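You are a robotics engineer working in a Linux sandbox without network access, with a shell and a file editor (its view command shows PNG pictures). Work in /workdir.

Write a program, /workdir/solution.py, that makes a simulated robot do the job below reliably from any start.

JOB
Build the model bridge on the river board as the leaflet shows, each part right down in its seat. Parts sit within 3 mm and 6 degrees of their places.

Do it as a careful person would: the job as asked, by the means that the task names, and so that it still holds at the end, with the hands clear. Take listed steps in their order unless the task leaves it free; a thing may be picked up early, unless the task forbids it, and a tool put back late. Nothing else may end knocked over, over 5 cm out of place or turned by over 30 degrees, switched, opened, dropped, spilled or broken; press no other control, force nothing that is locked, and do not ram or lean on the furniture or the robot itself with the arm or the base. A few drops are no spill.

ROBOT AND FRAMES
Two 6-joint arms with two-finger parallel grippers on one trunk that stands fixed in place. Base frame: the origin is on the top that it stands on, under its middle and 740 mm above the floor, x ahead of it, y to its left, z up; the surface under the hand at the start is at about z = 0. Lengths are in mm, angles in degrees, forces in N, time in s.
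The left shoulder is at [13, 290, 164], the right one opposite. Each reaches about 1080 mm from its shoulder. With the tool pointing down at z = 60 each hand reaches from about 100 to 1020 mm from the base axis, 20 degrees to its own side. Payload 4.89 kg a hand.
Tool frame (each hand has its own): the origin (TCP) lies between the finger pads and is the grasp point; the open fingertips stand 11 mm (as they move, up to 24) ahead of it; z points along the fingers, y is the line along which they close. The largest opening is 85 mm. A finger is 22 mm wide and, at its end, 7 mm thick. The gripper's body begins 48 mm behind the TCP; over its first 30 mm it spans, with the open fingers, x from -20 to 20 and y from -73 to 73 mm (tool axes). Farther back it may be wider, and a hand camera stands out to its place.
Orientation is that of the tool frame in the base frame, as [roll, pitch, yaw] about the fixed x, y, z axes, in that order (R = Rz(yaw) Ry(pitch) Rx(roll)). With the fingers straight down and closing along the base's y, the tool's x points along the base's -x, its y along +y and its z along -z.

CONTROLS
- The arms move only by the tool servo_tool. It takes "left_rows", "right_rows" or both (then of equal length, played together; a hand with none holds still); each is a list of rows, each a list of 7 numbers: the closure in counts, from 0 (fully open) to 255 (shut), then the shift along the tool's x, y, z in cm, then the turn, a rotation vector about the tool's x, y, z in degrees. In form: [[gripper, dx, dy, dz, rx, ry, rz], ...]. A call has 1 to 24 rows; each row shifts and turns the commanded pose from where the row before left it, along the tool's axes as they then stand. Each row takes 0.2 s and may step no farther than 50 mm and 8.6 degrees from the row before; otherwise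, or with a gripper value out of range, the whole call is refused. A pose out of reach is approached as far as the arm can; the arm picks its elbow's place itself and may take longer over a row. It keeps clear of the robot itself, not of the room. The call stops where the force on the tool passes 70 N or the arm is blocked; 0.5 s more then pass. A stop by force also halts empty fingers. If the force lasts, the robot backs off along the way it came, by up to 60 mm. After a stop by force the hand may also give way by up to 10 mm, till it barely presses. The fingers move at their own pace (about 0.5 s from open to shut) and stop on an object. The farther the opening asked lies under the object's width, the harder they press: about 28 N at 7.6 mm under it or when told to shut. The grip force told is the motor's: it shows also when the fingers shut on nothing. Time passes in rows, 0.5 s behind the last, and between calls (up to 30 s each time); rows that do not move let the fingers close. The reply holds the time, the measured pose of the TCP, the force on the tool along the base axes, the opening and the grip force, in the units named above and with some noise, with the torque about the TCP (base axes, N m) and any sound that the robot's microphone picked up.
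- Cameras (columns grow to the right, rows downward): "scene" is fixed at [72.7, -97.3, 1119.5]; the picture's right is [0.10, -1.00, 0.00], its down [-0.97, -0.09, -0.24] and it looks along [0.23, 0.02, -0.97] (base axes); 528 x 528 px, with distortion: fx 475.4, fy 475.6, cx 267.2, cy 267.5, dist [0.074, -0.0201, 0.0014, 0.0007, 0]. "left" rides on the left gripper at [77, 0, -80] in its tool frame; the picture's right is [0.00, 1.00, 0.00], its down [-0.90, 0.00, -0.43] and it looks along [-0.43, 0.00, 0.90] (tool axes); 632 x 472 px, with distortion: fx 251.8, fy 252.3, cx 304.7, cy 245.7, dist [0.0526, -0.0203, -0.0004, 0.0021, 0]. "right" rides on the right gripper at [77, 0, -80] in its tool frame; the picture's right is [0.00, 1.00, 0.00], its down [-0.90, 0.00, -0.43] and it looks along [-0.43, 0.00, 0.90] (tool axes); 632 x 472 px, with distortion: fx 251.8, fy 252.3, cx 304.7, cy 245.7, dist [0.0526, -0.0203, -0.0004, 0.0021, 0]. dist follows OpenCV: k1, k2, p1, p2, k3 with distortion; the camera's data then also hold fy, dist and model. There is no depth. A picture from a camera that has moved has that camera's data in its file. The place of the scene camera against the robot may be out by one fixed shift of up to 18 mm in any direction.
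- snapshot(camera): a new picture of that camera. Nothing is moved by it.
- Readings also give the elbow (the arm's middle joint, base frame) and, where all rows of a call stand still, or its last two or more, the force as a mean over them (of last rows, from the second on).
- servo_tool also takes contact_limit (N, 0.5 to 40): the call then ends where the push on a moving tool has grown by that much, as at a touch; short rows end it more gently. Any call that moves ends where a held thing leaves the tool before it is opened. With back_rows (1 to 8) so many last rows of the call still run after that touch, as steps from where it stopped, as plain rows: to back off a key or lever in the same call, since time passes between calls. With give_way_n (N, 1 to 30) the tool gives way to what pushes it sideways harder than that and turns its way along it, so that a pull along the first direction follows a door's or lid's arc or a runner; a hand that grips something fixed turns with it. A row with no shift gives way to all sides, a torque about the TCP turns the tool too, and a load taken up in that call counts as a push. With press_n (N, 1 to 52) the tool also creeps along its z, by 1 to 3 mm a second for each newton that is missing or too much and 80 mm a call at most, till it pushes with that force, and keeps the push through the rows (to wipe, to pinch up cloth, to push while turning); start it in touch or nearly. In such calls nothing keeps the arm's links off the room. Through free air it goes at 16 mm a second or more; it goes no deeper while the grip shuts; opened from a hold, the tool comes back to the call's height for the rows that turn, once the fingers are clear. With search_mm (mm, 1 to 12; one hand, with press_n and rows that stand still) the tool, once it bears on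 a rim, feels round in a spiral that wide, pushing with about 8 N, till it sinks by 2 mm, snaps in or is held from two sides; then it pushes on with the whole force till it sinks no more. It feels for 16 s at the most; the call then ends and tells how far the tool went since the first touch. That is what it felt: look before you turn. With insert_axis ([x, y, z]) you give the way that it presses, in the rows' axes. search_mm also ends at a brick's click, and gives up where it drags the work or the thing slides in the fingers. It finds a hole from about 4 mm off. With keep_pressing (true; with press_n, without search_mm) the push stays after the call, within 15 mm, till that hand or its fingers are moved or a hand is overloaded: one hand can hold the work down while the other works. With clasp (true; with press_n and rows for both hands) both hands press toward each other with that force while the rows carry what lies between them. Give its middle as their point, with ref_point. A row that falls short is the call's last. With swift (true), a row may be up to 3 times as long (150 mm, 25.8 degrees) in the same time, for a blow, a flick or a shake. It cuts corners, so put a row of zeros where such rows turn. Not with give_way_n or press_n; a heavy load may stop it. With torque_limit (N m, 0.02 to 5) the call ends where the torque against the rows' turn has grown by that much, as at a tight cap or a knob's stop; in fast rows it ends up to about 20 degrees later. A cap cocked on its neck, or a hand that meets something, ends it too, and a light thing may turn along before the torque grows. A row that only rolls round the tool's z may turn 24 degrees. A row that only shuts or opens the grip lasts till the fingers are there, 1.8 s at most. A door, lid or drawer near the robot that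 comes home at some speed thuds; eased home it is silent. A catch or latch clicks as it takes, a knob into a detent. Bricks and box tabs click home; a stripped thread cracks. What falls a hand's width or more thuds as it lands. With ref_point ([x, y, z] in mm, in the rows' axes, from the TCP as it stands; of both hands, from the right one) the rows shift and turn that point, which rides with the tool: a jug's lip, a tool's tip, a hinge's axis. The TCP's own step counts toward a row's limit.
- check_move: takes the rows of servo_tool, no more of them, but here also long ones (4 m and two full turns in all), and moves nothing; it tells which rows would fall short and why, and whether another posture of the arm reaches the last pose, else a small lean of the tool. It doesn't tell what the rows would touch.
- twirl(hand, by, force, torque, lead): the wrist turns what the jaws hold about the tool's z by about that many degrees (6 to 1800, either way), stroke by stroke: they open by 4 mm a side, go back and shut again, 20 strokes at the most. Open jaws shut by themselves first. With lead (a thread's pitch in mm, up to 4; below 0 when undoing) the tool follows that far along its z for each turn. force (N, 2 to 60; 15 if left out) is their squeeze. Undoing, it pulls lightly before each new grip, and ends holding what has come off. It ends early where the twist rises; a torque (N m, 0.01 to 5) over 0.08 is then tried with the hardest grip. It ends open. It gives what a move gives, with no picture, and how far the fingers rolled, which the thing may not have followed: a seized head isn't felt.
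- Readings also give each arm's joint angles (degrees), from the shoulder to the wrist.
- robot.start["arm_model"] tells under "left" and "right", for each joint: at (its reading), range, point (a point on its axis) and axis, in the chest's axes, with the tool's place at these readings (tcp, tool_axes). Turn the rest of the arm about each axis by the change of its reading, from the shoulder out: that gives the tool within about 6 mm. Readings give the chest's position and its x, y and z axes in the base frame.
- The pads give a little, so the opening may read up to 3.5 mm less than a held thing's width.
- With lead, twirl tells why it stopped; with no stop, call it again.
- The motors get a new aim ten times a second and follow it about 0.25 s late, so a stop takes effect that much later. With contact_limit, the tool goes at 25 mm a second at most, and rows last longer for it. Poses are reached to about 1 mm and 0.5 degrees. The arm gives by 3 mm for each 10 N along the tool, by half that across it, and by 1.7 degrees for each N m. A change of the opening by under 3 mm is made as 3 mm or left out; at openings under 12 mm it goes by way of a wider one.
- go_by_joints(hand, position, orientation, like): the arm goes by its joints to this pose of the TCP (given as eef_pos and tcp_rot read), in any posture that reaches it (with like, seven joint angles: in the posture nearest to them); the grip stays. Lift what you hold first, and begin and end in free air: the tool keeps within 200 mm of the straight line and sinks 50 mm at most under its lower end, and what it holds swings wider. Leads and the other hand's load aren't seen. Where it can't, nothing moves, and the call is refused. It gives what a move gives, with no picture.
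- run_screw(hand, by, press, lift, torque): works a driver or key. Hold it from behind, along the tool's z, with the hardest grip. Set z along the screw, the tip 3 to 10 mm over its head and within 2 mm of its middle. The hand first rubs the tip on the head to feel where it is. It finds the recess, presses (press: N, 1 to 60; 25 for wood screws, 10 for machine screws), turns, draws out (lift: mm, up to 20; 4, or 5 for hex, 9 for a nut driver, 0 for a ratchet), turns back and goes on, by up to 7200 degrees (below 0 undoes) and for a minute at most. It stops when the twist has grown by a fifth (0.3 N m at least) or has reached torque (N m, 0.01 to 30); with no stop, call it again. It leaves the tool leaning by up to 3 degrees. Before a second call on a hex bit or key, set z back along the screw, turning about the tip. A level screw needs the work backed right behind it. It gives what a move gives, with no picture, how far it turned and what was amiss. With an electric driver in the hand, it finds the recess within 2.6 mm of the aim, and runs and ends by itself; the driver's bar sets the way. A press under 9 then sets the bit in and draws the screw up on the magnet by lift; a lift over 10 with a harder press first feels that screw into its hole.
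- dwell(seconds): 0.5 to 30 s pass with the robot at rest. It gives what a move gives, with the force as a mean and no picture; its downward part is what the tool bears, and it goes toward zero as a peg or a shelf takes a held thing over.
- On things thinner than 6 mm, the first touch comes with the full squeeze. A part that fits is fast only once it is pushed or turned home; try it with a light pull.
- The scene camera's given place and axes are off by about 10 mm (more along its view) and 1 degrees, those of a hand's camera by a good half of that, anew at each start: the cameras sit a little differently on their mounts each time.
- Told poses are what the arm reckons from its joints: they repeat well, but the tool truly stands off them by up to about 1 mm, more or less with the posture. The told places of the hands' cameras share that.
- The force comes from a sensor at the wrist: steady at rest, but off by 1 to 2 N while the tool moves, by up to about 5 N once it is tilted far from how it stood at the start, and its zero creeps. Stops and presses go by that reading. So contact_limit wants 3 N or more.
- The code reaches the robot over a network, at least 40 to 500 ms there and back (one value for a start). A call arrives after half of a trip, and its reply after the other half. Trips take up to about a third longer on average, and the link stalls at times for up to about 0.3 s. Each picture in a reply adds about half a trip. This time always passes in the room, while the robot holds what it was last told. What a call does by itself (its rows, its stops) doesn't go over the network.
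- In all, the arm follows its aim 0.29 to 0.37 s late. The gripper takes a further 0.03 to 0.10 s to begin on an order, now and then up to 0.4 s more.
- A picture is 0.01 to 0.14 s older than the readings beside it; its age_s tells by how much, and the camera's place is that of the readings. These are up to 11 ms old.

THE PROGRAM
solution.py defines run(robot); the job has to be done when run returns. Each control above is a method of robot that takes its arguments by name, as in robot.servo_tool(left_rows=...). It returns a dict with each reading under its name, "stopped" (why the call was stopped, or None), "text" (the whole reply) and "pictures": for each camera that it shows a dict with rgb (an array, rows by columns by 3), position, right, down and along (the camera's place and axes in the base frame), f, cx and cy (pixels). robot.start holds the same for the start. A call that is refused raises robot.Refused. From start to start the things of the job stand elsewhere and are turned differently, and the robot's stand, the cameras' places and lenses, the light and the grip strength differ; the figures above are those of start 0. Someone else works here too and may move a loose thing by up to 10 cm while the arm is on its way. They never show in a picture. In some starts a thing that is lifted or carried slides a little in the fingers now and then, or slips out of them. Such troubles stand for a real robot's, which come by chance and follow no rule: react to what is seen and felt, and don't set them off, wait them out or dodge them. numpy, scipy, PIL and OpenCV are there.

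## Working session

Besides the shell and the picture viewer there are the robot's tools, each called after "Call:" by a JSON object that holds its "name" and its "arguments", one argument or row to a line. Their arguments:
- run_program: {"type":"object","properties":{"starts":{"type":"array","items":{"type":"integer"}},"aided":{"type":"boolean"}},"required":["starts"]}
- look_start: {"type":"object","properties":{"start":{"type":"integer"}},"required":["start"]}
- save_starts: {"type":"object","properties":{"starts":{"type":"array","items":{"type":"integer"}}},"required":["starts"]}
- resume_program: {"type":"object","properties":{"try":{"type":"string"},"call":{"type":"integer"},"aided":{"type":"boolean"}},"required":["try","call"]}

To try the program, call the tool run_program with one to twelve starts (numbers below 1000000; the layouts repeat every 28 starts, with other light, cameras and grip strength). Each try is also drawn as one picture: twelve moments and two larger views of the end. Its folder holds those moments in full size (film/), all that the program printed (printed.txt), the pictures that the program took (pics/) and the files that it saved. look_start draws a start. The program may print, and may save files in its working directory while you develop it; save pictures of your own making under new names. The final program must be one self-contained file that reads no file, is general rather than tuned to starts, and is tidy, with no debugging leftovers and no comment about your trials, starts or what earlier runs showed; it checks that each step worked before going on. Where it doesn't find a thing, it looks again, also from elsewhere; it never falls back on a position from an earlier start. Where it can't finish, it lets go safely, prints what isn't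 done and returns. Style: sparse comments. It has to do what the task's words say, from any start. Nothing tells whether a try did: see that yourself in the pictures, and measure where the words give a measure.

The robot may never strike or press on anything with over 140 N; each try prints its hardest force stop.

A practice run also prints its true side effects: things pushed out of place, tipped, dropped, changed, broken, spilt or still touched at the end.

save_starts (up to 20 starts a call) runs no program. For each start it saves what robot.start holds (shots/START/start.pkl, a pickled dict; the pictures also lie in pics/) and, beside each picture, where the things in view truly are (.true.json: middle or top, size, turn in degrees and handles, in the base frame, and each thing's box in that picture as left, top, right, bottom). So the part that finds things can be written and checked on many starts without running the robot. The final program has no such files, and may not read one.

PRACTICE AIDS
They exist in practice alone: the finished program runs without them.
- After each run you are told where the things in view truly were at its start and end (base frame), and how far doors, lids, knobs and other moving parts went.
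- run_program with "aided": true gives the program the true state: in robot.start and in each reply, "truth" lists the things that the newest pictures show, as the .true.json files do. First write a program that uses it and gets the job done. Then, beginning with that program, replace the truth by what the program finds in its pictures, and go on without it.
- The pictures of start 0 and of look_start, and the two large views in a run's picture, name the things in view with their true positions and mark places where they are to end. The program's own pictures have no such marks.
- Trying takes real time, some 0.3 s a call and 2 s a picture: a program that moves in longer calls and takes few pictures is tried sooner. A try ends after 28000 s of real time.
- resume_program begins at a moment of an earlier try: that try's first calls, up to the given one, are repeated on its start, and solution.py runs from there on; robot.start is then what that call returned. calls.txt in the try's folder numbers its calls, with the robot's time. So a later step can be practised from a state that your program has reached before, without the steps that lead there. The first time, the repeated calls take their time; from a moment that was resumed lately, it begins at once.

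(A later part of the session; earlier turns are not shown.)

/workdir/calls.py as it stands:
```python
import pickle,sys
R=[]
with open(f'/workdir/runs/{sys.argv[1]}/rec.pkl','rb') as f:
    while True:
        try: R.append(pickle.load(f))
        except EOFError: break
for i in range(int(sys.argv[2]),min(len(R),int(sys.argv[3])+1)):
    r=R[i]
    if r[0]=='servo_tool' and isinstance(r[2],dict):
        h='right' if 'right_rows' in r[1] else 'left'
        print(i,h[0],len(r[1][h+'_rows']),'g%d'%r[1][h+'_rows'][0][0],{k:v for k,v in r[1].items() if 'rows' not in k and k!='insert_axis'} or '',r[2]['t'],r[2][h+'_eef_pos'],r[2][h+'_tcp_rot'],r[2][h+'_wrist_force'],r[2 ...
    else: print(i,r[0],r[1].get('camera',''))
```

```bash
cd /workdir && ls && wc -l src/*.py && grep "sized up" runs/047_*/trace.txt | head -20
```

```text
a.txt
an3.py
an4.py
an5.py
an_reach.py
an_reach2.py
b.txt
calls.py
col1.py
col2.py
col3.py
col4.py
cs
cs.py
dbg.py
dev.py
devtail.py
e.py
e1.py
ed.py
endchk.py
ev.py
final_a.py
geo1.py
geo2.py
geo3.py
held_set.pkl
held_set.py
hs.py
lf.py
load.py
m0.png
m1.png
mk.py
mont.py
near.py
near2.py
o2.txt
own.py
pics
replay.py
res.py
rp.py
runs
s1.txt
s2.txt
sh.py
shots
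shots.py
simplan.py
solution.py
src
src_v1
src_v2a
src_v2b
src_v2c
src_v2d
src_v2e
src_v2f
src_v2g
src_v2h
src_v2i
src_v2j
src_v2k
src_v2l
st.py
start0
t.png
t0.py
t1.py
t2.py
t3.py
t4.py
t5.py
t6.py
t7.py
t8.py
t9.py
t_a.py
t_c.py
t_c2.py
t_c3.py
t_c4.py
t_c5.py
t_c6.py
t_c7.py
t_dr.py
t_f.py
t_g.py
t_h.py
t_ho.py
t_ho2.py
t_l.py
t_lv.py
t_lw.py
t_mem.py
t_mot.py
t_pair.py
t_proto.py
t_r.py
t_reach.py
t_surv.py
tr_drop.py
tr_explore.py
tr_flat.py
tr_foot.py
tr_ramp.py
tr_slide.py
tru.py
v
v1.png
vdev.py
why.py
x1.npy
   153 src/a_geom.py
   183 src/b_arm.py
   154 src/c_kit.py
   430 src/d_vision.py
   203 src/e_motion.py
    94 src/f_grips.py
   475 src/g_room.py
   298 src/h_plan.py
   372 src/i_job.py
  2362 total
runs/047_start158/trace.txt:#63 sized up [339.6 461.8 0.0] 0.70 30.41
runs/047_start159/trace.txt:#88 sized up [299.8 467.9 0.0] 6.57 23.32
runs/047_start159/trace.txt:#267 sized up [290.3 -487.6 0.0] 7.15 56.41
runs/047_start162/trace.txt:#244 sized up [225.3 -440.2 0.0] 7.82 7.82
runs/047_start167/trace.txt:#257 sized up [350.0 -540.0 0.0] 4.81 11.00
runs/047_start171/trace.txt:#252 sized up [322.3 -516.4 0.0] -19.86 37.87
runs/047_start172/trace.txt:#90 sized up [225.8 518.4 0.0] -7.03 26.22
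runs/047_start177/trace.txt:#89 sized up [380.4 522.7 0.0] -13.10 14.01
runs/047_start179/trace.txt:#87 sized up [235.1 432.9 0.0] 5.36 5.36
runs/047_start186/trace.txt:#63 sized up [347.1 474.3 0.0] -1.65 31.89
```

```bash
cd /workdir && cat mk.py && cat runs/047_start159/printed.txt && cut -c1-220 runs/047_start159/trace.txt | head -120
```

```text
import sys,glob,re
parts=[open(f).read().strip('\n') for f in sorted(glob.glob('/workdir/src/*.py'))]
s='\n\n\n'.join(parts)+'\n'
if 'final' in sys.argv: s=''.join(l for l in s.splitlines(True) if not l.rstrip().endswith('# dev'))
else: s+='\n\n'+open('/workdir/devtail.py').read()
for a in sys.argv[1:]:
    if a.endswith('.pkl'): s+=f'\nRESUME={"/workdir/runs/"+a!r}\n'
    elif a.endswith('.py'): s+='\n'+open(a).read()
open('/workdir/solution.py','w').write(s); compile(s,'solution.py','exec'); print(len(s.splitlines()),'lines')
The bridge is built.
#0 CHECKPOINT
#3 lookout left [260.0 0.0 325.0] 360.00
#4 board left 410 0.88 [255.5 51.5] 83.56 [0.0 -1.2 2.5 -0.1 0.2 0.1]
#4 leaflet [583.3 81.2] 0.81 0.45 0.00
#7 board left 410 0.89 [260.5 51.1] 83.48 [-0.7 2.2 4.4 -0.3 0.2 0.1]
#10 board left 238 0.91 [268.4 54.1] 83.35 [3.0 7.8 7.2 -0.5 0.1 0.2]
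#13 board left 290 0.91 [268.2 54.1] 83.48 [2.5 7.9 7.3 -0.4 0.2 0.2]
#16 board left 173 0.91 [268.1 54.3] 83.48 [2.6 7.7 7.3 -0.4 0.2 0.2]
#21 board right 410 0.86 [268.1 54.3] 83.52 [-3.1 0.6 6.7 0.2 0.2 0.3]
#24 board right 245 0.85 [268.2 54.2] 83.51 [-3.2 0.4 6.5 0.1 0.2 0.3]
#27 board right 295 0.88 [268.2 54.3] 83.53 [-3.3 0.4 6.6 0.1 0.2 0.3]
#30 board right 187 0.88 [268.3 54.3] 83.55 [-3.4 0.4 6.7 0.1 0.2 0.2]
#30 leaflet [595.4 83.7] 0.65 0.72 0.00
#30 found rack [416.2 18.8] 91.35 0.51 0.82 1.00
#30 found ramp [287.6 -422.3] -179.59 0.76 0.85 0.73
#30 found beam [403.0 -306.5] 32.00 0.93 0.87 1.00
#30 found beam [310.3 -256.4] 42.73 0.76 0.90 1.00
#30 found beam [411.1 -190.9] 139.73 0.71 0.91 1.00
#30 found pier [408.2 188.7] 83.04 0.52 0.87 1.00
#30 found pier [220.0 332.6] 89.74 0.70 0.95 1.00
#30 found deck [222.9 446.4] 178.27 0.50 0.70 0.89
#32 lookout left [390.0 390.0 325.0] 60.00
#33 leaflet [582.1 868.7] 0.44 0.64 0.00
#35 lookout right [390.0 -260.0 325.0] 300.00
#36 found ramp [525.3 -233.3] -26.61 0.58 0.73 1.00
#36 CHECKPOINT
#36   chart pier left 1.24 True True 39
#36 move pier left 1.24 [408.3 188.7 37.2] 353.04 0.15 44 to [278.2 141.7 14.0] True
#40 confirm pier 0.66 0.96 1.00 151 [0.7 -1.1 -0.3 0.1 0.0 -0.0]
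#43 took False 24.00 [0.0 0.5 -0.6 0.0 0.1 -0.1] [-0.2 -0.6 1.0]
#47  held False 170 0.53 25.02 [0.5 0.3 0.1 0.0 0.5 0.1] swung 0.57 28.86 [0.5 0.8 0.5 1.0 0.4 0.1]
#47  site 183 0.87 [0.3 -0.2 0.1 0.1 -0.1 0.0]
#50  held False 170 0.56 27.95 [-0.3 -0.0 -0.0 0.0 0.5 0.2] swung 0.61 33.07 [-0.4 0.7 0.5 0.9 0.5 0.1]
#50  site 356 0.85 [0.0 0.1 0.2 0.0 0.0 0.0]
#52  down [-0.1 0.3 0.8 0.1 0.1 -0.3] [-0.7 0.1 1.1] True
#53  press [-0.2 0.3 0.7 0.2 0.1 -0.2] [0.5 1.5 7.9] False
#56  site 388 0.75 [-0.2 -0.1 -0.0 -0.1 0.0 -0.0]
#56 SEATED pier 136 0.67 [0.1 -0.9 -1.1 -0.8 -0.1 -0.6] 0.66 [0.2 -2.5 -3.2 -2.0 -0.3 -0.6] 80.60
#56   rise pier -0.74 -1.54
#56 CHECKPOINT
#56   chart pier right 2.11 True True 17
#56 move pier right 2.11 [220.0 332.6 36.4] 179.74 0.12 44 to [258.5 -33.1 14.2] True
#63 confirm pier 0.64 0.89 1.00 177 [0.1 -2.0 0.6 -0.3 -0.0 -0.1]
#66 took False 24.00 [-1.0 -0.4 -1.8 0.2 0.2 -0.4] [-0.2 0.5 0.8]
#70  held False 159 0.73 43.78 [-0.1 -0.1 0.0 0.0 0.1 -0.3] swung 0.74 44.75 [-0.1 -0.1 0.1 0.2 0.2 -0.2]
#70  site 450 0.72 [-0.3 0.2 -0.3 0.2 0.2 0.0]
#73  held False 159 0.68 38.40 [-0.2 -0.2 0.1 0.0 0.2 0.2] swung 0.69 39.54 [-0.2 -0.2 0.2 0.2 0.3 0.3]
#73  site 632 0.72 [-0.0 -0.0 0.0 -0.1 -0.0 -0.0]
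#75  down [-0.1 -0.6 1.4 -0.1 0.0 0.0] [0.1 -0.2 0.8] True
#76  press [0.1 -0.8 1.1 -0.3 0.0 0.0] [-1.0 1.2 6.9] False
#79  site 503 0.70 [-0.1 0.2 0.2 -0.1 -0.0 0.0]
#79   still pier 91 0.80 [0.6 -0.0 -0.1 -0.1 -0.8 -0.8] 0.80 [1.4 0.3 -0.6 -0.1 -1.1 -0.9] 121.70
#79   rise pier 0.13 -0.31
#79 SEATED pier 176 0.73 [-0.0 -0.6 1.0 -0.5 -0.1 0.3] 0.71 [-0.0 -1.3 1.9 -0.9 -0.1 0.3] 121.70
#79   rise pier 1.22 0.73
#79 CHECKPOINT
#79   chart deck right 4.70 True True 11
#79 move deck right 4.70 [222.9 446.4 22.3] 178.27 0.12 78 to [268.0 54.0 48.2] True
#88 sized up [299.8 467.9 0.0] 6.57 23.32
#88 CHECKPOINT
#88   chart deck right 4.20 True True 12
#88 move deck right 4.20 [222.9 446.4 22.3] 178.27 0.12 78 to [268.0 54.0 48.2] True
#94 confirm deck 0.75 0.76 0.82 286 [-1.3 -2.1 -0.7 0.2 0.1 -0.0]
#99 took False 58.00 [-1.3 0.2 0.7 -0.2 0.3 -0.2] [0.1 0.5 1.2]
#104  held False 312 0.74 86.90 [-0.2 0.4 -1.9 0.1 0.2 0.3] swung 0.82 104.88 [0.1 0.4 -2.6 0.1 -0.1 0.3]
#104  site 135 0.56 [0.0 -0.5 0.6 0.5 -0.2 0.1]
#104  bearers 101 0.55 [0.2 0.0 -0.4 0.2 0.1 -0.1]
#107  held False 313 0.82 103.87 [0.2 0.0 -0.5 -0.0 -0.2 -0.0] swung 0.82 104.74 [0.3 0.0 -0.7 0.0 -0.2 -0.0]
#107  site 171 0.60 [0.0 -0.2 -0.4 -0.1 0.1 -0.1]
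#107  bearers 96 0.58 [0.1 -0.1 -0.4 0.2 0.0 -0.0]
#109  down [0.2 0.6 0.8 0.3 0.1 -0.1] [-0.8 -0.5 0.4] True
#111  press [0.0 0.6 0.7 0.5 0.1 -0.1] [1.0 -1.9 8.1] False
#114  site 481 0.80 [0.5 -0.2 0.2 0.2 -0.1 -0.1]
#114 SEATED deck 330 0.83 [0.0 -0.2 0.1 -0.3 -0.0 0.1] 0.83 [0.0 -0.2 0.1 -0.4 -0.0 0.1] 188.20
#114   rise deck 0.28 -0.13
#114 CHECKPOINT
#114   chart truss left 1.51 True True 38
#114 move truss left 1.51 [393.9 18.3 81.4] 91.35 0.25 26 to [247.7 56.7 53.7] True
#120 confirm rack 0.76 0.73 0.91 489 [-0.7 -0.1 -0.9 0.1 -0.1 -0.1]
#120  slot 0.80 133 [0.2 -0.2 -0.5 -0.2 -0.0 -0.0]
#123 took False 6.00 [-0.1 -1.3 -0.2 0.1 -0.2 0.3] [-0.1 -0.5 0.6]
#127  held False 117 0.41 11.79 [0.3 -1.8 -0.1 -2.3 -0.2 0.4] swung 0.60 30.93 [-3.7 -2.2 -16.8 -2.2 6.7 0.3]
#127  site 273 0.90 [-0.4 0.8 -0.0 0.0 0.1 -0.0]
#127  bearers 209 0.91 [-0.0 -0.1 0.2 -0.0 -0.0 0.0]
#132  felt [-0.1 -0.4 4.3 -0.2 -0.1 -0.1] [0.1 2.5 16.1]
#135  held True 106 0.64 33.64 [-2.4 1.9 -0.1 1.3 1.0 0.0] slid 0.74 45.13 [-3.7 1.9 0.0 1.3 -0.2 0.0]
#135  site 503 0.83 [-0.3 0.0 -0.0 0.0 0.0 0.0]
#135  bearers 381 0.82 [0.0 -0.1 -0.0 -0.0 -0.0 0.0]
#137  down [-0.3 -0.4 8.7 -9.8 0.0 0.0] [-1.1 -0.1 0.4] True
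#138  slide [-0.3 2.5 5.6 -10.0 0.0 0.1] [0.3 -1.2 2.0] False
#139  right [-0.0 1.8 -0.1 0.1 0.0 0.1] [1.0 1.0 5.0] False
#140  press [-0.2 1.4 -0.2 0.1 0.0 0.1] [1.4 1.2 8.2] False
#143  site 591 0.83 [-0.2 0.5 0.1 -0.9 -0.0 -0.0]
#143 SEATED truss 263 0.87 [0.1 0.1 -0.1 0.0 -0.1 -0.0] 0.87 [0.1 0.1 0.1 0.0 -0.2 -0.0] 236.10
#143   rise truss -0.03 -0.18
#143 CHECKPOINT
#143   chart truss left 1.59 True True 39
#143 move truss left 1.59 [438.2 18.5 80.6] 91.22 0.15 26 to [289.2 51.2 53.6] True
#147 doubt rack 0.16 0.39 0.93 289
#147 confirm rack 0.72 0.79 0.94 296 [0.7 14.3 -0.6 0.1 -0.1 -1.1]
#147  slot 0.67 125 [-0.0 -0.0 0.4 0.1 -0.0 0.0]
#147 CHECKPOINT
#147   chart truss left 1.56 True True 39
#147 move truss left 1.56 [424.1 18.3 80.0] 90.09 0.18 26 to [289.2 51.2 53.6] True
#151 confirm rack 0.80 0.81 0.94 286 [-0.0 0.2 0.3 0.0 0.1 0.1]
#151  slot 0.80 133 [-0.0 -0.2 -0.5 -0.2 0.1 -0.0]
#154 took False 6.00 [-0.1 -0.0 -0.3 0.2 -0.2 -0.0] [-0.1 -0.1 0.9]
#158  held False 117 0.75 49.08 [0.4 0.5 0.1 -0.1 -0.1 0.2] slid 0.75 49.09 [0.4 0.5 0.1 -0.1 -0.1 0.2]
#158  site 560 0.69 [-0.3 0.6 0.1 0.2 0.1 0.1]
#158  bearers 247 0.87 [0.0 0.2 -0.1 -0.0 -0.0 0.0]
#161  held False 117 0.73 47.57 [0.0 0.1 0.1 0.0 -0.0 0.0] slid 0.73 47.57 [0.0 0.0 0.1 0.0 -0.0 0.0]
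#161  site 800 0.69 [0.1 -0.0 -0.1 -0.0 -0.0 -0.0]
#161  bearers 305 0.87 [0.0 0.1 -0.0 -0.0 -0.0 0.0]
#163  down [-0.5 1.4 8.6 10.1 -0.1 -0.0] [-0.0 0.1 0.8] True
#164  slide [-0.2 -1.0 6.8 10.2 -0.2 -0.0] [-0.2 1.1 0.6] False
#165  right [-0.5 -1.0 -0.2 0.6 -0.1 -0.1] [0.2 1.2 4.4] False
#166  press [-0.6 -1.2 -0.2 0.5 -0.1 0.0] [1.0 1.8 8.3] False
#169  site 447 0.77 [-0.1 -0.9 0.0 0.1 -0.1 -0.1]
#169   still truss 125 0.71 [0.1 0.2 0.1 0.2 -0.1 -0.2] 0.71 [0.1 0.2 0.1 0.2 -0.1 -0.2] 276.10
#169   rise truss 0.19 0.01
```

```bash
cd /workdir && python calls.py 047_start159 119 128 2>&1 | cut -c1-260; ls runs/047_start159 runs/047_start159/pics | head -80
```

```text
119 l 16 g177  200.5 [392.3, 18.4, 141.1] [179.9, -0.1, -88.5] [-0.1, -0.4, 0.3] 26.0  
120 snapshot left
121 l 1 g177  202.5 [392.8, 17.5, 133.2] [-180.0, -0.2, -88.5] [-0.3, 0.2, 0.5] 25.6  
122 l 11 g177 {'contact_limit': 8} 205.8 [392.9, 17.5, 80.3] [-180.0, -0.2, -88.5] [-0.3, -0.4, 0.5] 25.6  
123 l 2 g255  207.2 [392.9, 17.5, 80.3] [180.0, -0.1, -89.0] [0.0, -0.1, 0.6] 6.0  
124 l 3 g255  208.7 [392.5, 17.9, 104.0] [180.0, -0.2, -89.0] [0.0, 0.4, -0.8] 6.0  
125 check_move 
126 l 5 g255  210.7 [301.9, 50.4, 164.9] [179.1, -0.1, -96.6] [0.2, -0.5, -0.4] 6.0  
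127 snapshot left
128 l 2 g255  213.0 [247.2, 50.9, 177.6] [177.1, 6.6, -97.1] [0.0, -0.6, -0.1] 6.0  
runs/047_start159:
calls.txt
ck_0.pkl
ck_114.pkl
ck_143.pkl
ck_147.pkl
ck_169.pkl
ck_191.pkl
ck_211.pkl
ck_233.pkl
ck_258.pkl
ck_267.pkl
ck_292.pkl
ck_36.pkl
ck_56.pkl
ck_79.pkl
ck_88.pkl
film
film.png
notes.pkl
pics
printed.txt
rec.pkl
solution.py
trace.txt

runs/047_start159/pics:
000_left.json
000_left.png
000_right.json
000_right.png
000_scene.json
000_scene.png
004_left.json
004_left.png
008_left.json
008_left.png
012_left.json
012_left.png
015_left.json
015_left.png
019_left.json
019_left.png
025_right.json
025_right.png
028_right.json
028_right.png
032_right.json
032_right.png
036_right.json
036_right.png
040_left.json
040_left.png
043_right.json
043_right.png
048_left.json
048_left.png
057_left.json
057_left.png
061_left.json
061_left.png
068_left.json
068_left.png
077_right.json
077_right.png
086_right.json
086_right.png
089_right.json
089_right.png
097_right.json
097_right.png
100_left.json
100_left.png
104_left.json
104_left.png
107_left.json
107_left.png
115_right.json
115_right.png
127_right.json
```

```bash
cd /workdir && cat src/i_job.py
```

```text
# ---------------------------------------------------------------- building

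# Sideways offsets (along the pads, across them) for one try at a seat after the other.
NUDGES = [(0, 0), (0, 0), (1.5, 0), (-1.5, 0), (0, 1.3), (0, -1.3)]
# How far outward of its seat a part comes to rest on the rim.
RIMS = {PIER: (-30, 0), DECK: (0, 10), TRUSS: (0, -6), BEAM: (-10, 6), RAMP: (4, 6)}


class Builder:
    """Carries out the moves and checks what came of each."""

    def __init__(self, robot):
        self.room = Room()
        self.arms = Arms(robot, self.room)
        self.scout = Scout(robot, self.room, self.arms)
        self.planner = Planner(self.room, self.arms, self.scout)
        self.explored, self.shaken, self.lost = False, False, {}

    def reach(self, move):
        """Hovers over the part and measures its place from there; tells whether the move still holds."""
        hand, arms, scout, part = move.hand, self.arms, self.scout, move.part
        hover = backed(move.pick(), HOVER)
        if scout.size_up(move):
            return False
        arms.set_fingers(hand, move.opening)
        if not (arms.make_way(OTHER[hand], move.course, polite=False) and arms.travel(hand, hover, then=[move.pick()])):
            raise Setback(f"the {hand} hand found no way to the {part.shape.name}")
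        view = scout.look(hand)
        scout.locate(view, part)
        scout.take_in(view)
        if part.thing not in self.room.things:
            raise Setback(f"the {part.shape.name} is no longer where it was", (part.shape, part.middle))
        near = np.abs(untwist(inv(hover) @ backed(move.pick(), HOVER))).max() < 8
        return near and self.planner.room_to_take(move, self.room.obstacles(part)) < np.inf and not scout.size_up(move)

    def take(self, move):
        """Grips the part and lifts it."""
        hand, arms, part, T = move.hand, self.arms, move.part, move.pick()
        arms.opening[hand] = move.opening
        arms.line(hand, backed(T, HOVER - 8))
        touched = arms.line(hand, T, step=6, still=2, contact_limit=8)
        # The pads centre the part and square it up; along them it stays where it stood.
        miss = untwist(inv(arms.measured(hand)) @ T)
        if not touched:
            arms.grip(hand, move.grip.width)
        trace("took", touched, arms.gap(hand), miss, arms.force(hand))  # dev
        self.room.remove(part)
        if touched or abs(arms.gap(hand) - move.grip.width) > 3.6:
            self.let_go(hand, max(move.opening, arms.gap(hand) + 12))
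            raise Setback(f"the {part.shape.name} was not gripped", (part.shape, part.middle))
        load = arms.load[hand] = Load(part.shape, move.grip, part.thing.level is not None)
        load.T = twist(miss * [1, 0, 1, 0, 1, 0]) @ load.T
        if arms.load[OTHER[hand]]:
            self.let_go(OTHER[hand], 85)
        if TRIAL: TRIAL(self, hand, "took")  # dev
        arms.play(hand, move.lifting(arms.aim[hand], load, self.room.obstacles(), self.room.clutter))

    def let_go(self, hand, opening):
        self.arms.set_fingers(hand, opening)
        self.arms.line(hand, backed(self.arms.aim[hand], HOVER), step=15, still=2)

    def carry(self, move):
        arms, hand, load = self.arms, move.hand, self.arms.load[move.hand]
        stops = move.stops(load, arms.aim[hand], self.room, self.room.obstacles())
        if not any(arms.travel(hand, stop, then=[move.target @ inv(load.T)]) for stop in stops):
            raise Setback(f"no way was found to carry the {load.shape.name}")

    def pass_on(self, move):
        """Has the other hand take the held part and carry it on; gives that hand's move."""
        arms, onward = self.arms, move.onward
        onward.part.thing.T = arms.measured(move.hand) @ arms.load[move.hand].T
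        trace("onward", onward.hand, onward.cost, untwist(onward.part.T), untwist(onward.grip.T), untwist(move.grip.T))  # dev
        self.room.things.append(onward.part.thing)
        arms.set_fingers(onward.hand, onward.opening)
        if not arms.travel(onward.hand, backed(onward.pick(), HOVER), then=[onward.pick()]):
            self.room.remove(onward.part)
            raise Setback(f"the {onward.hand} hand found no way to the other one")
        self.take(onward)
        self.carry(onward)
        return onward

    def drag(self, move):
        """Draws a part along under the fingertips; where it ends up has to be looked for."""
        arms, hand, part, step = self.arms, move.hand, move.part, (move.target - move.part.T)[:3, 3]
        arms.set_fingers(hand, 10)
        if not arms.travel(hand, backed(move.pick(), HOVER), then=[move.pick(), shifted(move.pick(), step)]):
            raise Setback(f"the {hand} hand found no way to the {part.shape.name}")
        self.room.remove(part)
        self.lost[part.shape], self.shaken = part.middle + step, True
        arms.line(hand, raised(move.pick(), 15))
        arms.line(hand, raised(move.pick(), -8), step=3, contact_limit=3.5)
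        for _ in range(legs := int(np.linalg.norm(step) / 50) + 1):
            arms.press_home(hand, 5)
            arms.press(hand, 5, between(arms.aim[hand], shifted(arms.aim[hand], step / legs), 3), 1)
            trace(" dragged", arms.measured(hand)[:3, 3], arms.force(hand))  # dev
        self.let_go(hand, 10)

    def lay_down(self, hand, force):
        """Lowers the held part until it rests on something, presses it flat and lets go of it."""
        arms, load = self.arms, self.arms.load[hand]
        arms.line(hand, raised(arms.aim[hand], -6 - load.shape.lowest(arms.aim[hand] @ load.T)), step=3, contact_limit=3.5)
        arms.press_home(hand, force)
        T = arms.measured(hand) @ load.T
        flat = load.shape.laid(T, 0.0)
        trace("laid", load.shape.name, untwist(T), load.shape.lowest(T))  # dev
        if np.linalg.norm(apply(T - flat, load.shape.middle)) < 10:
            self.room.add(Thing(load.shape, flat))
        else:
            self.lost[load.shape] = T[:3, 3]
        self.let_go(hand, load.width + 12)

    def shed(self, hand):
        """Frees the hand by laying its part on the table; failing that, on whatever is under it."""
        arms, load, planner = self.arms, self.arms.load[hand], self.planner
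        arms.rise(hand, arms.aim[hand][2, 3] + 40)
        part = Part(Thing(load.shape, arms.aim[hand] @ inv(load.grip.T)))
        takes = sorted(planner.lies(0.0, hand, part, load.grip), key=lambda move: move.cost)
        tools = (move.target @ load.grip.T for take in takes for move in itertools.islice(planner.set_downs(take, self.room.obstacles(), []), 10))
        over_table = any(arms.travel(hand, raised(T, 28 - load.shape.lowest(T @ load.T))) for T in tools)
        self.lay_down(hand, 8 if over_table else 2)

    def look_with_load(self, hand, level=False):
        """A picture, and from it the pose of the held part, which may have slid or swung; level says that it was just squared up."""
        view, load = self.scout.look(hand), self.arms.load[hand]
        around, guess, closing = solids([self.room.site]), view.tool @ load.T, load.T[1, :3]
        REC.note(hand, load.shape.name, load.T, self.scout.mounts[hand], self.room.site.T, [(s.name, T) for s, T in self.room.built], level)  # dev

        def fitted(start, along, down, swing, search=0):
            spread = by_axis(closing, 0.3, along, swing, 0.4)
            spread[2] = down
            return Fit([view], load.shape, start, spread, around, search * spread * (spread > 1), held=True)

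        def beats(a, b, margin):
            return a.evidence > max(1.15 * b.evidence, 0) + 3 and a.support > b.support + margin and load.shape.apart(a.T, b.T) > 1.5

        # Only on a long part does a slight swing show reliably.
        sway = 1 if load.shape.size.max() > 150 else 0.03
        near = fitted(guess, 0.6, 0.15, sway)
        slid = strongest(fitted(T, 4, 0.15, sway, 1.6) for T in load.shape.slides(guess))
        starts = [turned(guess, angle * view.tool[:3, 1], view.tool[:3, 3]) for angle in range(-30, 31, 6)]
        swung = strongest(fitted(fitted(T, 4, 5, 1, 1.6).T, 2, 3, 3) for T in starts)
        level = level and not beats(swung, slid, 0.11)
        wide = slid if level else strongest([slid, swung])
        trace(" held", level, near.count, near.support, near.evidence, untwist(inv(guess) @ near.T), "slid" if wide is slid else "swung", wide.support, wide.evidence, untwist(inv(guess) @ wide.T))  # dev
        fit = wide if beats(wide, near, 0.05 if level else 0.11) else near
        load.sure = load.sure and (level or fit is near)
        load.T = inv(view.tool) @ fit.T
        view.hide(moved(load.shape.solids, fit.T))
        return view

    def measure_site(self, views):
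        """Measures the board's place anew; tells whether it is still about there, as far as it shows."""
        site = self.room.site
        fit = Fit(views, site.shape, site.resting(), (3, 3, 1, 0.15, 0.15, 1), self.scout.backdrop(site), (4, 4, 0, 0, 0, 1))
        trace(" site", fit.count, fit.support, untwist(inv(site.T) @ fit.T))  # dev
        if fit.count > 30 and fit.support > 0.4:
            site.T = fit.T
        return fit.count <= 30 or fit.support > 0.4

    def bearing(self, views, shape):
        """The board's frame as the parts stand that are to bear this shape; they have a little play."""
        site = self.room.site
        if not self.measure_site(views):
            self.scout.find_board_again(views[0].hand)
            raise Setback("the board is not where it was")
        if shape not in BEARERS:
            return site.T
        bearers = joined("bearers", [member for member in self.room.built if member[0] is BEARERS[shape]])
        rest = joined("rest", [member for member in site.shape.members if member[0] is not BEARERS[shape]])
        fit = Fit(views, bearers, site.T, (0.5, 0.5, 0.5, 0.1, 0.1, 0.3), moved(rest.solids, site.T))
        trace(" bearers", fit.count, fit.support, untwist(inv(site.T) @ fit.T))  # dev
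        return fit.T

    def square_up(self, hand, place):
        """Presses the held part onto the rim of its seat, which levels it and tells how far down it sits between the pads."""
        arms, load = self.arms, self.arms.load[hand]
        rim = place @ pose(*(self.room.outward(place)[:2] * RIMS[load.shape]), DEPTHS[load.shape])
        arms.line(hand, raised(rim @ inv(load.T), 14), step=10)
        if not arms.line(hand, raised(rim @ inv(load.T), -16), step=2, contact_limit=3.5):
            raise Setback(f"the {load.shape.name} is not in the fingers as it seemed")
        arms.press_home(hand, 18)
        T = arms.measured(hand) @ load.T
        trace(" felt", untwist(inv(rim) @ T), arms.force(hand))  # dev
        load.T, load.sure = inv(arms.measured(hand)) @ raised(T, rim[2, 3] - T[2, 3]), True
        arms.line(hand, raised(rim @ inv(load.T), 8), step=5)

    def insert(self, hand, place):
        """Lowers the held part into its seat and presses it home; tells whether it is right down."""
        arms, load = self.arms, self.arms.load[hand]
        def show(w): trace(w, untwist(inv(place) @ arms.measured(hand) @ load.T), place[:3, :3].T @ arms.force(hand), bool(arms.reading["stopped"]))  # dev
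        depth, (_, roll, inside) = DEPTHS[load.shape], LEANS.get(load.shape, (0, 0, 0))

        def at(share, aside, height):
            return self.room.leaning(load.shape, place, share, aside, height) @ inv(load.T)

        arms.line(hand, at(1, -inside, depth + 4))
        arms.line(hand, at(1, -inside, depth - 5 if roll else -1.5), step=1.5 if roll else 2, contact_limit=3.5)
        show(" down")  # dev
        if roll:
            offset = arms.aim[hand] @ inv(at(1, -inside, depth - 2))
            arms.press(hand, 3, [offset @ at(1, aside, depth - 2) for aside in np.linspace(-inside, inside, 4)], 2)
            show(" slide")  # dev
            offset = arms.aim[hand] @ inv(at(1, 0.7 * inside, depth - 3))
            arms.press(hand, 6, [offset @ at(share, min(0.7, share) * inside, depth - 3) for share in (0.75, 0.5, 0.25, 0)], 3)
            show(" right")  # dev
        arms.press_home(hand, 9)
        show(" press")  # dev
        return (inv(place) @ arms.measured(hand) @ load.T)[2, 3] < 2.2

    def put(self, move):
        """Brings the held part into its seat, by sight and then by feel."""
        hand, arms, load = move.hand, self.arms, self.arms.load[move.hand]
        shape, depth, seat = load.shape, DEPTHS[load.shape], inv(self.room.site.T) @ move.target
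        seat = move.seat @ pose(yaw=180 * round(heading(inv(move.seat) @ seat) / 180))
        views = [self.look_with_load(hand)]
        place = self.bearing(views, shape) @ seat
        arms.line(hand, raised(place @ inv(load.T), depth + 30))
        for along, across in NUDGES:
            squared = not load.sure
            if squared:
                self.square_up(hand, place)
            if arms.line(hand, raised(place @ inv(load.T), depth + 7), step=5, still=2, contact_limit=6):
                arms.line(hand, raised(arms.aim[hand], 10), step=5, still=2)
            place = self.bearing(views + [self.look_with_load(hand, squared)], shape) @ seat
            if load.sure:
                if clearance(place @ inv(load.T), hand_cloud(load.width), bodies([self.room.site])) < 0:
                    raise Setback(f"the {shape.name} has slid too far up between the pads")
                closing = arms.aim[hand][:3, 1]
                if self.insert(hand, shifted(place, along * unit(np.cross(closing, UP)) + across * closing)):
                    return
                # A try may have turned the part in the fingers and nudged the board.
                arms.line(hand, raised(arms.aim[hand], 10), step=4)
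                views, load.sure = [], False
        raise Setback(f"the {shape.name} would not go into its seat")

    def looks_seated(self, view, shape, seat):
        """Whether a view shows a part to be right down in its seat; None if it shows too little of it."""
        site, rest = self.room.site, [member for member in self.room.built if member[1] is not seat]
        place, around = site.T @ seat, moved(joined("rest", [(BOARD, pose())] + rest).solids, site.T) + self.scout.backdrop(site)
        near = Fit([view], shape, place, (0.7,) * 6, around)
        if near.count > 50:
            wide = strongest(Fit([view], shape, T, (4, 4, 5, 5, 5, 3), around, (5, 5, 10, 0, 0, 0)) for T in shape.slides(place))
            trace("SEATED" if seat is self.room.built[-1][1] else "  still", shape.name, near.count, near.support, untwist(inv(place) @ near.T), wide.support, untwist(inv(place) @ wide.T), self.arms.reading["t"])  # dev
            rise = apply(inv(place) @ near.T, shape.hull.points)[:, 2] - shape.hull.points[:, 2]
            trace("  rise", shape.name, rise.max(), rise.min())  # dev
            return bool(near.support > max(0.4, wide.support - 0.12) and np.abs(rise).max() < 3.6)

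    def check(self, views):
        """Takes the parts off the list that none of the views shows in their seats, so that they are looked for closely."""
        room = self.room
        verdicts = {(shape, id(seat)): [] for shape, seat in room.built if all(BEARERS.get(other) is not shape for other, _ in room.built)}
        for view in views:
            if not self.measure_site([view]):
                view = self.scout.find_board_again(view.hand)
            for shape, seat in room.built:
                if (shape, id(seat)) in verdicts:
                    verdicts[shape, id(seat)].append(self.looks_seated(view, shape, seat))
        for shape, seat in room.built:
            seen = verdicts.get((shape, id(seat)), [])
            if False in seen and True not in seen:
                print(f"a {shape.name} does not seem to be in its seat")
                trace("SETBACK unseated", shape.name)  # dev
                room.set_built([member for member in room.built if member[1] is not seat])
                self.lost[shape] = apply(room.site.T @ seat, shape.middle)

    def carry_out(self, move):
        trace("move", move.part.shape.name, move.hand, move.cost, move.pick()[:3, 3], heading(move.pick()) + 180, 180 - lean(move.pick()), move.opening, "to", move.target[:3, 3], move.seat is not None)  # dev
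        if not move.grip.width:
            self.drag(move)
        elif self.reach(move):
            self.take(move)
            self.shaken = True
            self.carry(move)
            move = self.pass_on(move) if move.onward else move
            if move.seat is None:
                self.lay_down(move.hand, 5)
                self.shaken = False
            else:
                self.put(move)
                self.room.set_built(self.room.built + [(move.part.shape, move.seat)])
                self.let_go(move.hand, move.grip.width + 8)
                self.shaken = self.room.step() is None
                self.check([self.scout.look(move.hand)])

    def advance(self, shape):
        """Gets the step of this shape on by one move."""
        room = self.room
        if room.missing(shape):
            self.lost.setdefault(shape, room.site.T[:3, 3])
        while self.lost:
            lost, place = self.lost.popitem()
            if room.missing(lost):
                self.scout.hunt(lost, place)
        for part, seat in itertools.product(room.parts(shape), room.open_seats(shape)):
            if shape.apart(part.T, room.site.T @ seat) < 3.2:
                room.remove(part)
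                room.set_built(room.built + [(shape, seat)])
                return
        move = self.planner.next_move(shape)
        if not move:
            self.start_afresh(shape)
            raise Setback(f"no way was found to bring a {shape.name} to its seat")
        try:
            self.carry_out(move)
        except Setback:
            self.planner.failures.append((move, move.target[:3, 3] if self.arms.load[move.hand] else move.part.middle))
            raise

    def start_afresh(self, shape):
        """Takes the hands away and forgets earlier failures or, with none, where the parts of this shape lie."""
        room, failures = self.room, self.planner.failures
        for part in room.parts(*SEATS):
            if part.thing in room.things and (part.thing.level is None or part.shape is shape and not failures):
                room.things.remove(part.thing)
                self.lost[part.shape] = part.middle
        failures.clear()
        for hand in HANDS:
            any(self.arms.travel(hand, T, polite=True) for T in self.arms.rests[hand][:8])

    def inspect(self):
        """Looks the bridge over from two sides."""
        self.shaken = False
        if self.room.built:
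            self.check(itertools.islice(self.scout.looks_round(self.room.site.T[:3, 3], (240, 300)), 2))

    def free_hands(self):
        for hand in HANDS:
            if self.arms.load[hand]:
                self.shed(hand)

    def build(self):
        """Goes on until the bridge stands, or until several rounds in a row have brought it no further."""
        most, idle = 0, 0
        while idle < 12:
            self.arms.link_room = 14.0 if idle < 4 else 4.0
            REC.checkpoint(self)  # dev
            try:
                self.free_hands()
                if not self.explored:
                    self.scout.explore()
                    self.explored = True
                    continue  # dev
                if self.shaken:
                    self.inspect()
                if self.room.step() is None:
                    return
                self.advance(self.room.step())
            except Setback as setback:
                print(setback)
                trace("SETBACK", setback, self.arms.reading["t"], setback.lost and setback.lost[1])  # dev
                self.lost.update([setback.lost] if setback.lost else [])
                idle += 0.5
            most, idle = max(most, len(self.room.built)), (idle + 0.5) * (len(self.room.built) <= most)

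    def finish(self):
        """Lets go, takes the hands away and tells what is left undone."""
        for hand in HANDS:
            with contextlib.suppress(Setback):
                if self.arms.load[hand]:
                    self.lay_down(hand, 2)
            with contextlib.suppress(Setback):
                self.arms.rise(hand, 260)
        undone = [f"{len(seats)} x {shape.name}" for shape in SEATS if (seats := self.room.open_seats(shape))]
        print("Not in place: " + ", ".join(undone) if undone else "The bridge is built.")


def run(robot):
    robot = REC.wrap(robot)  # dev
    if RESUME: builder = REC.resume(robot); builder.build(); return builder.finish()  # dev
    builder = Builder(robot)
    builder.build()
    builder.finish()
```

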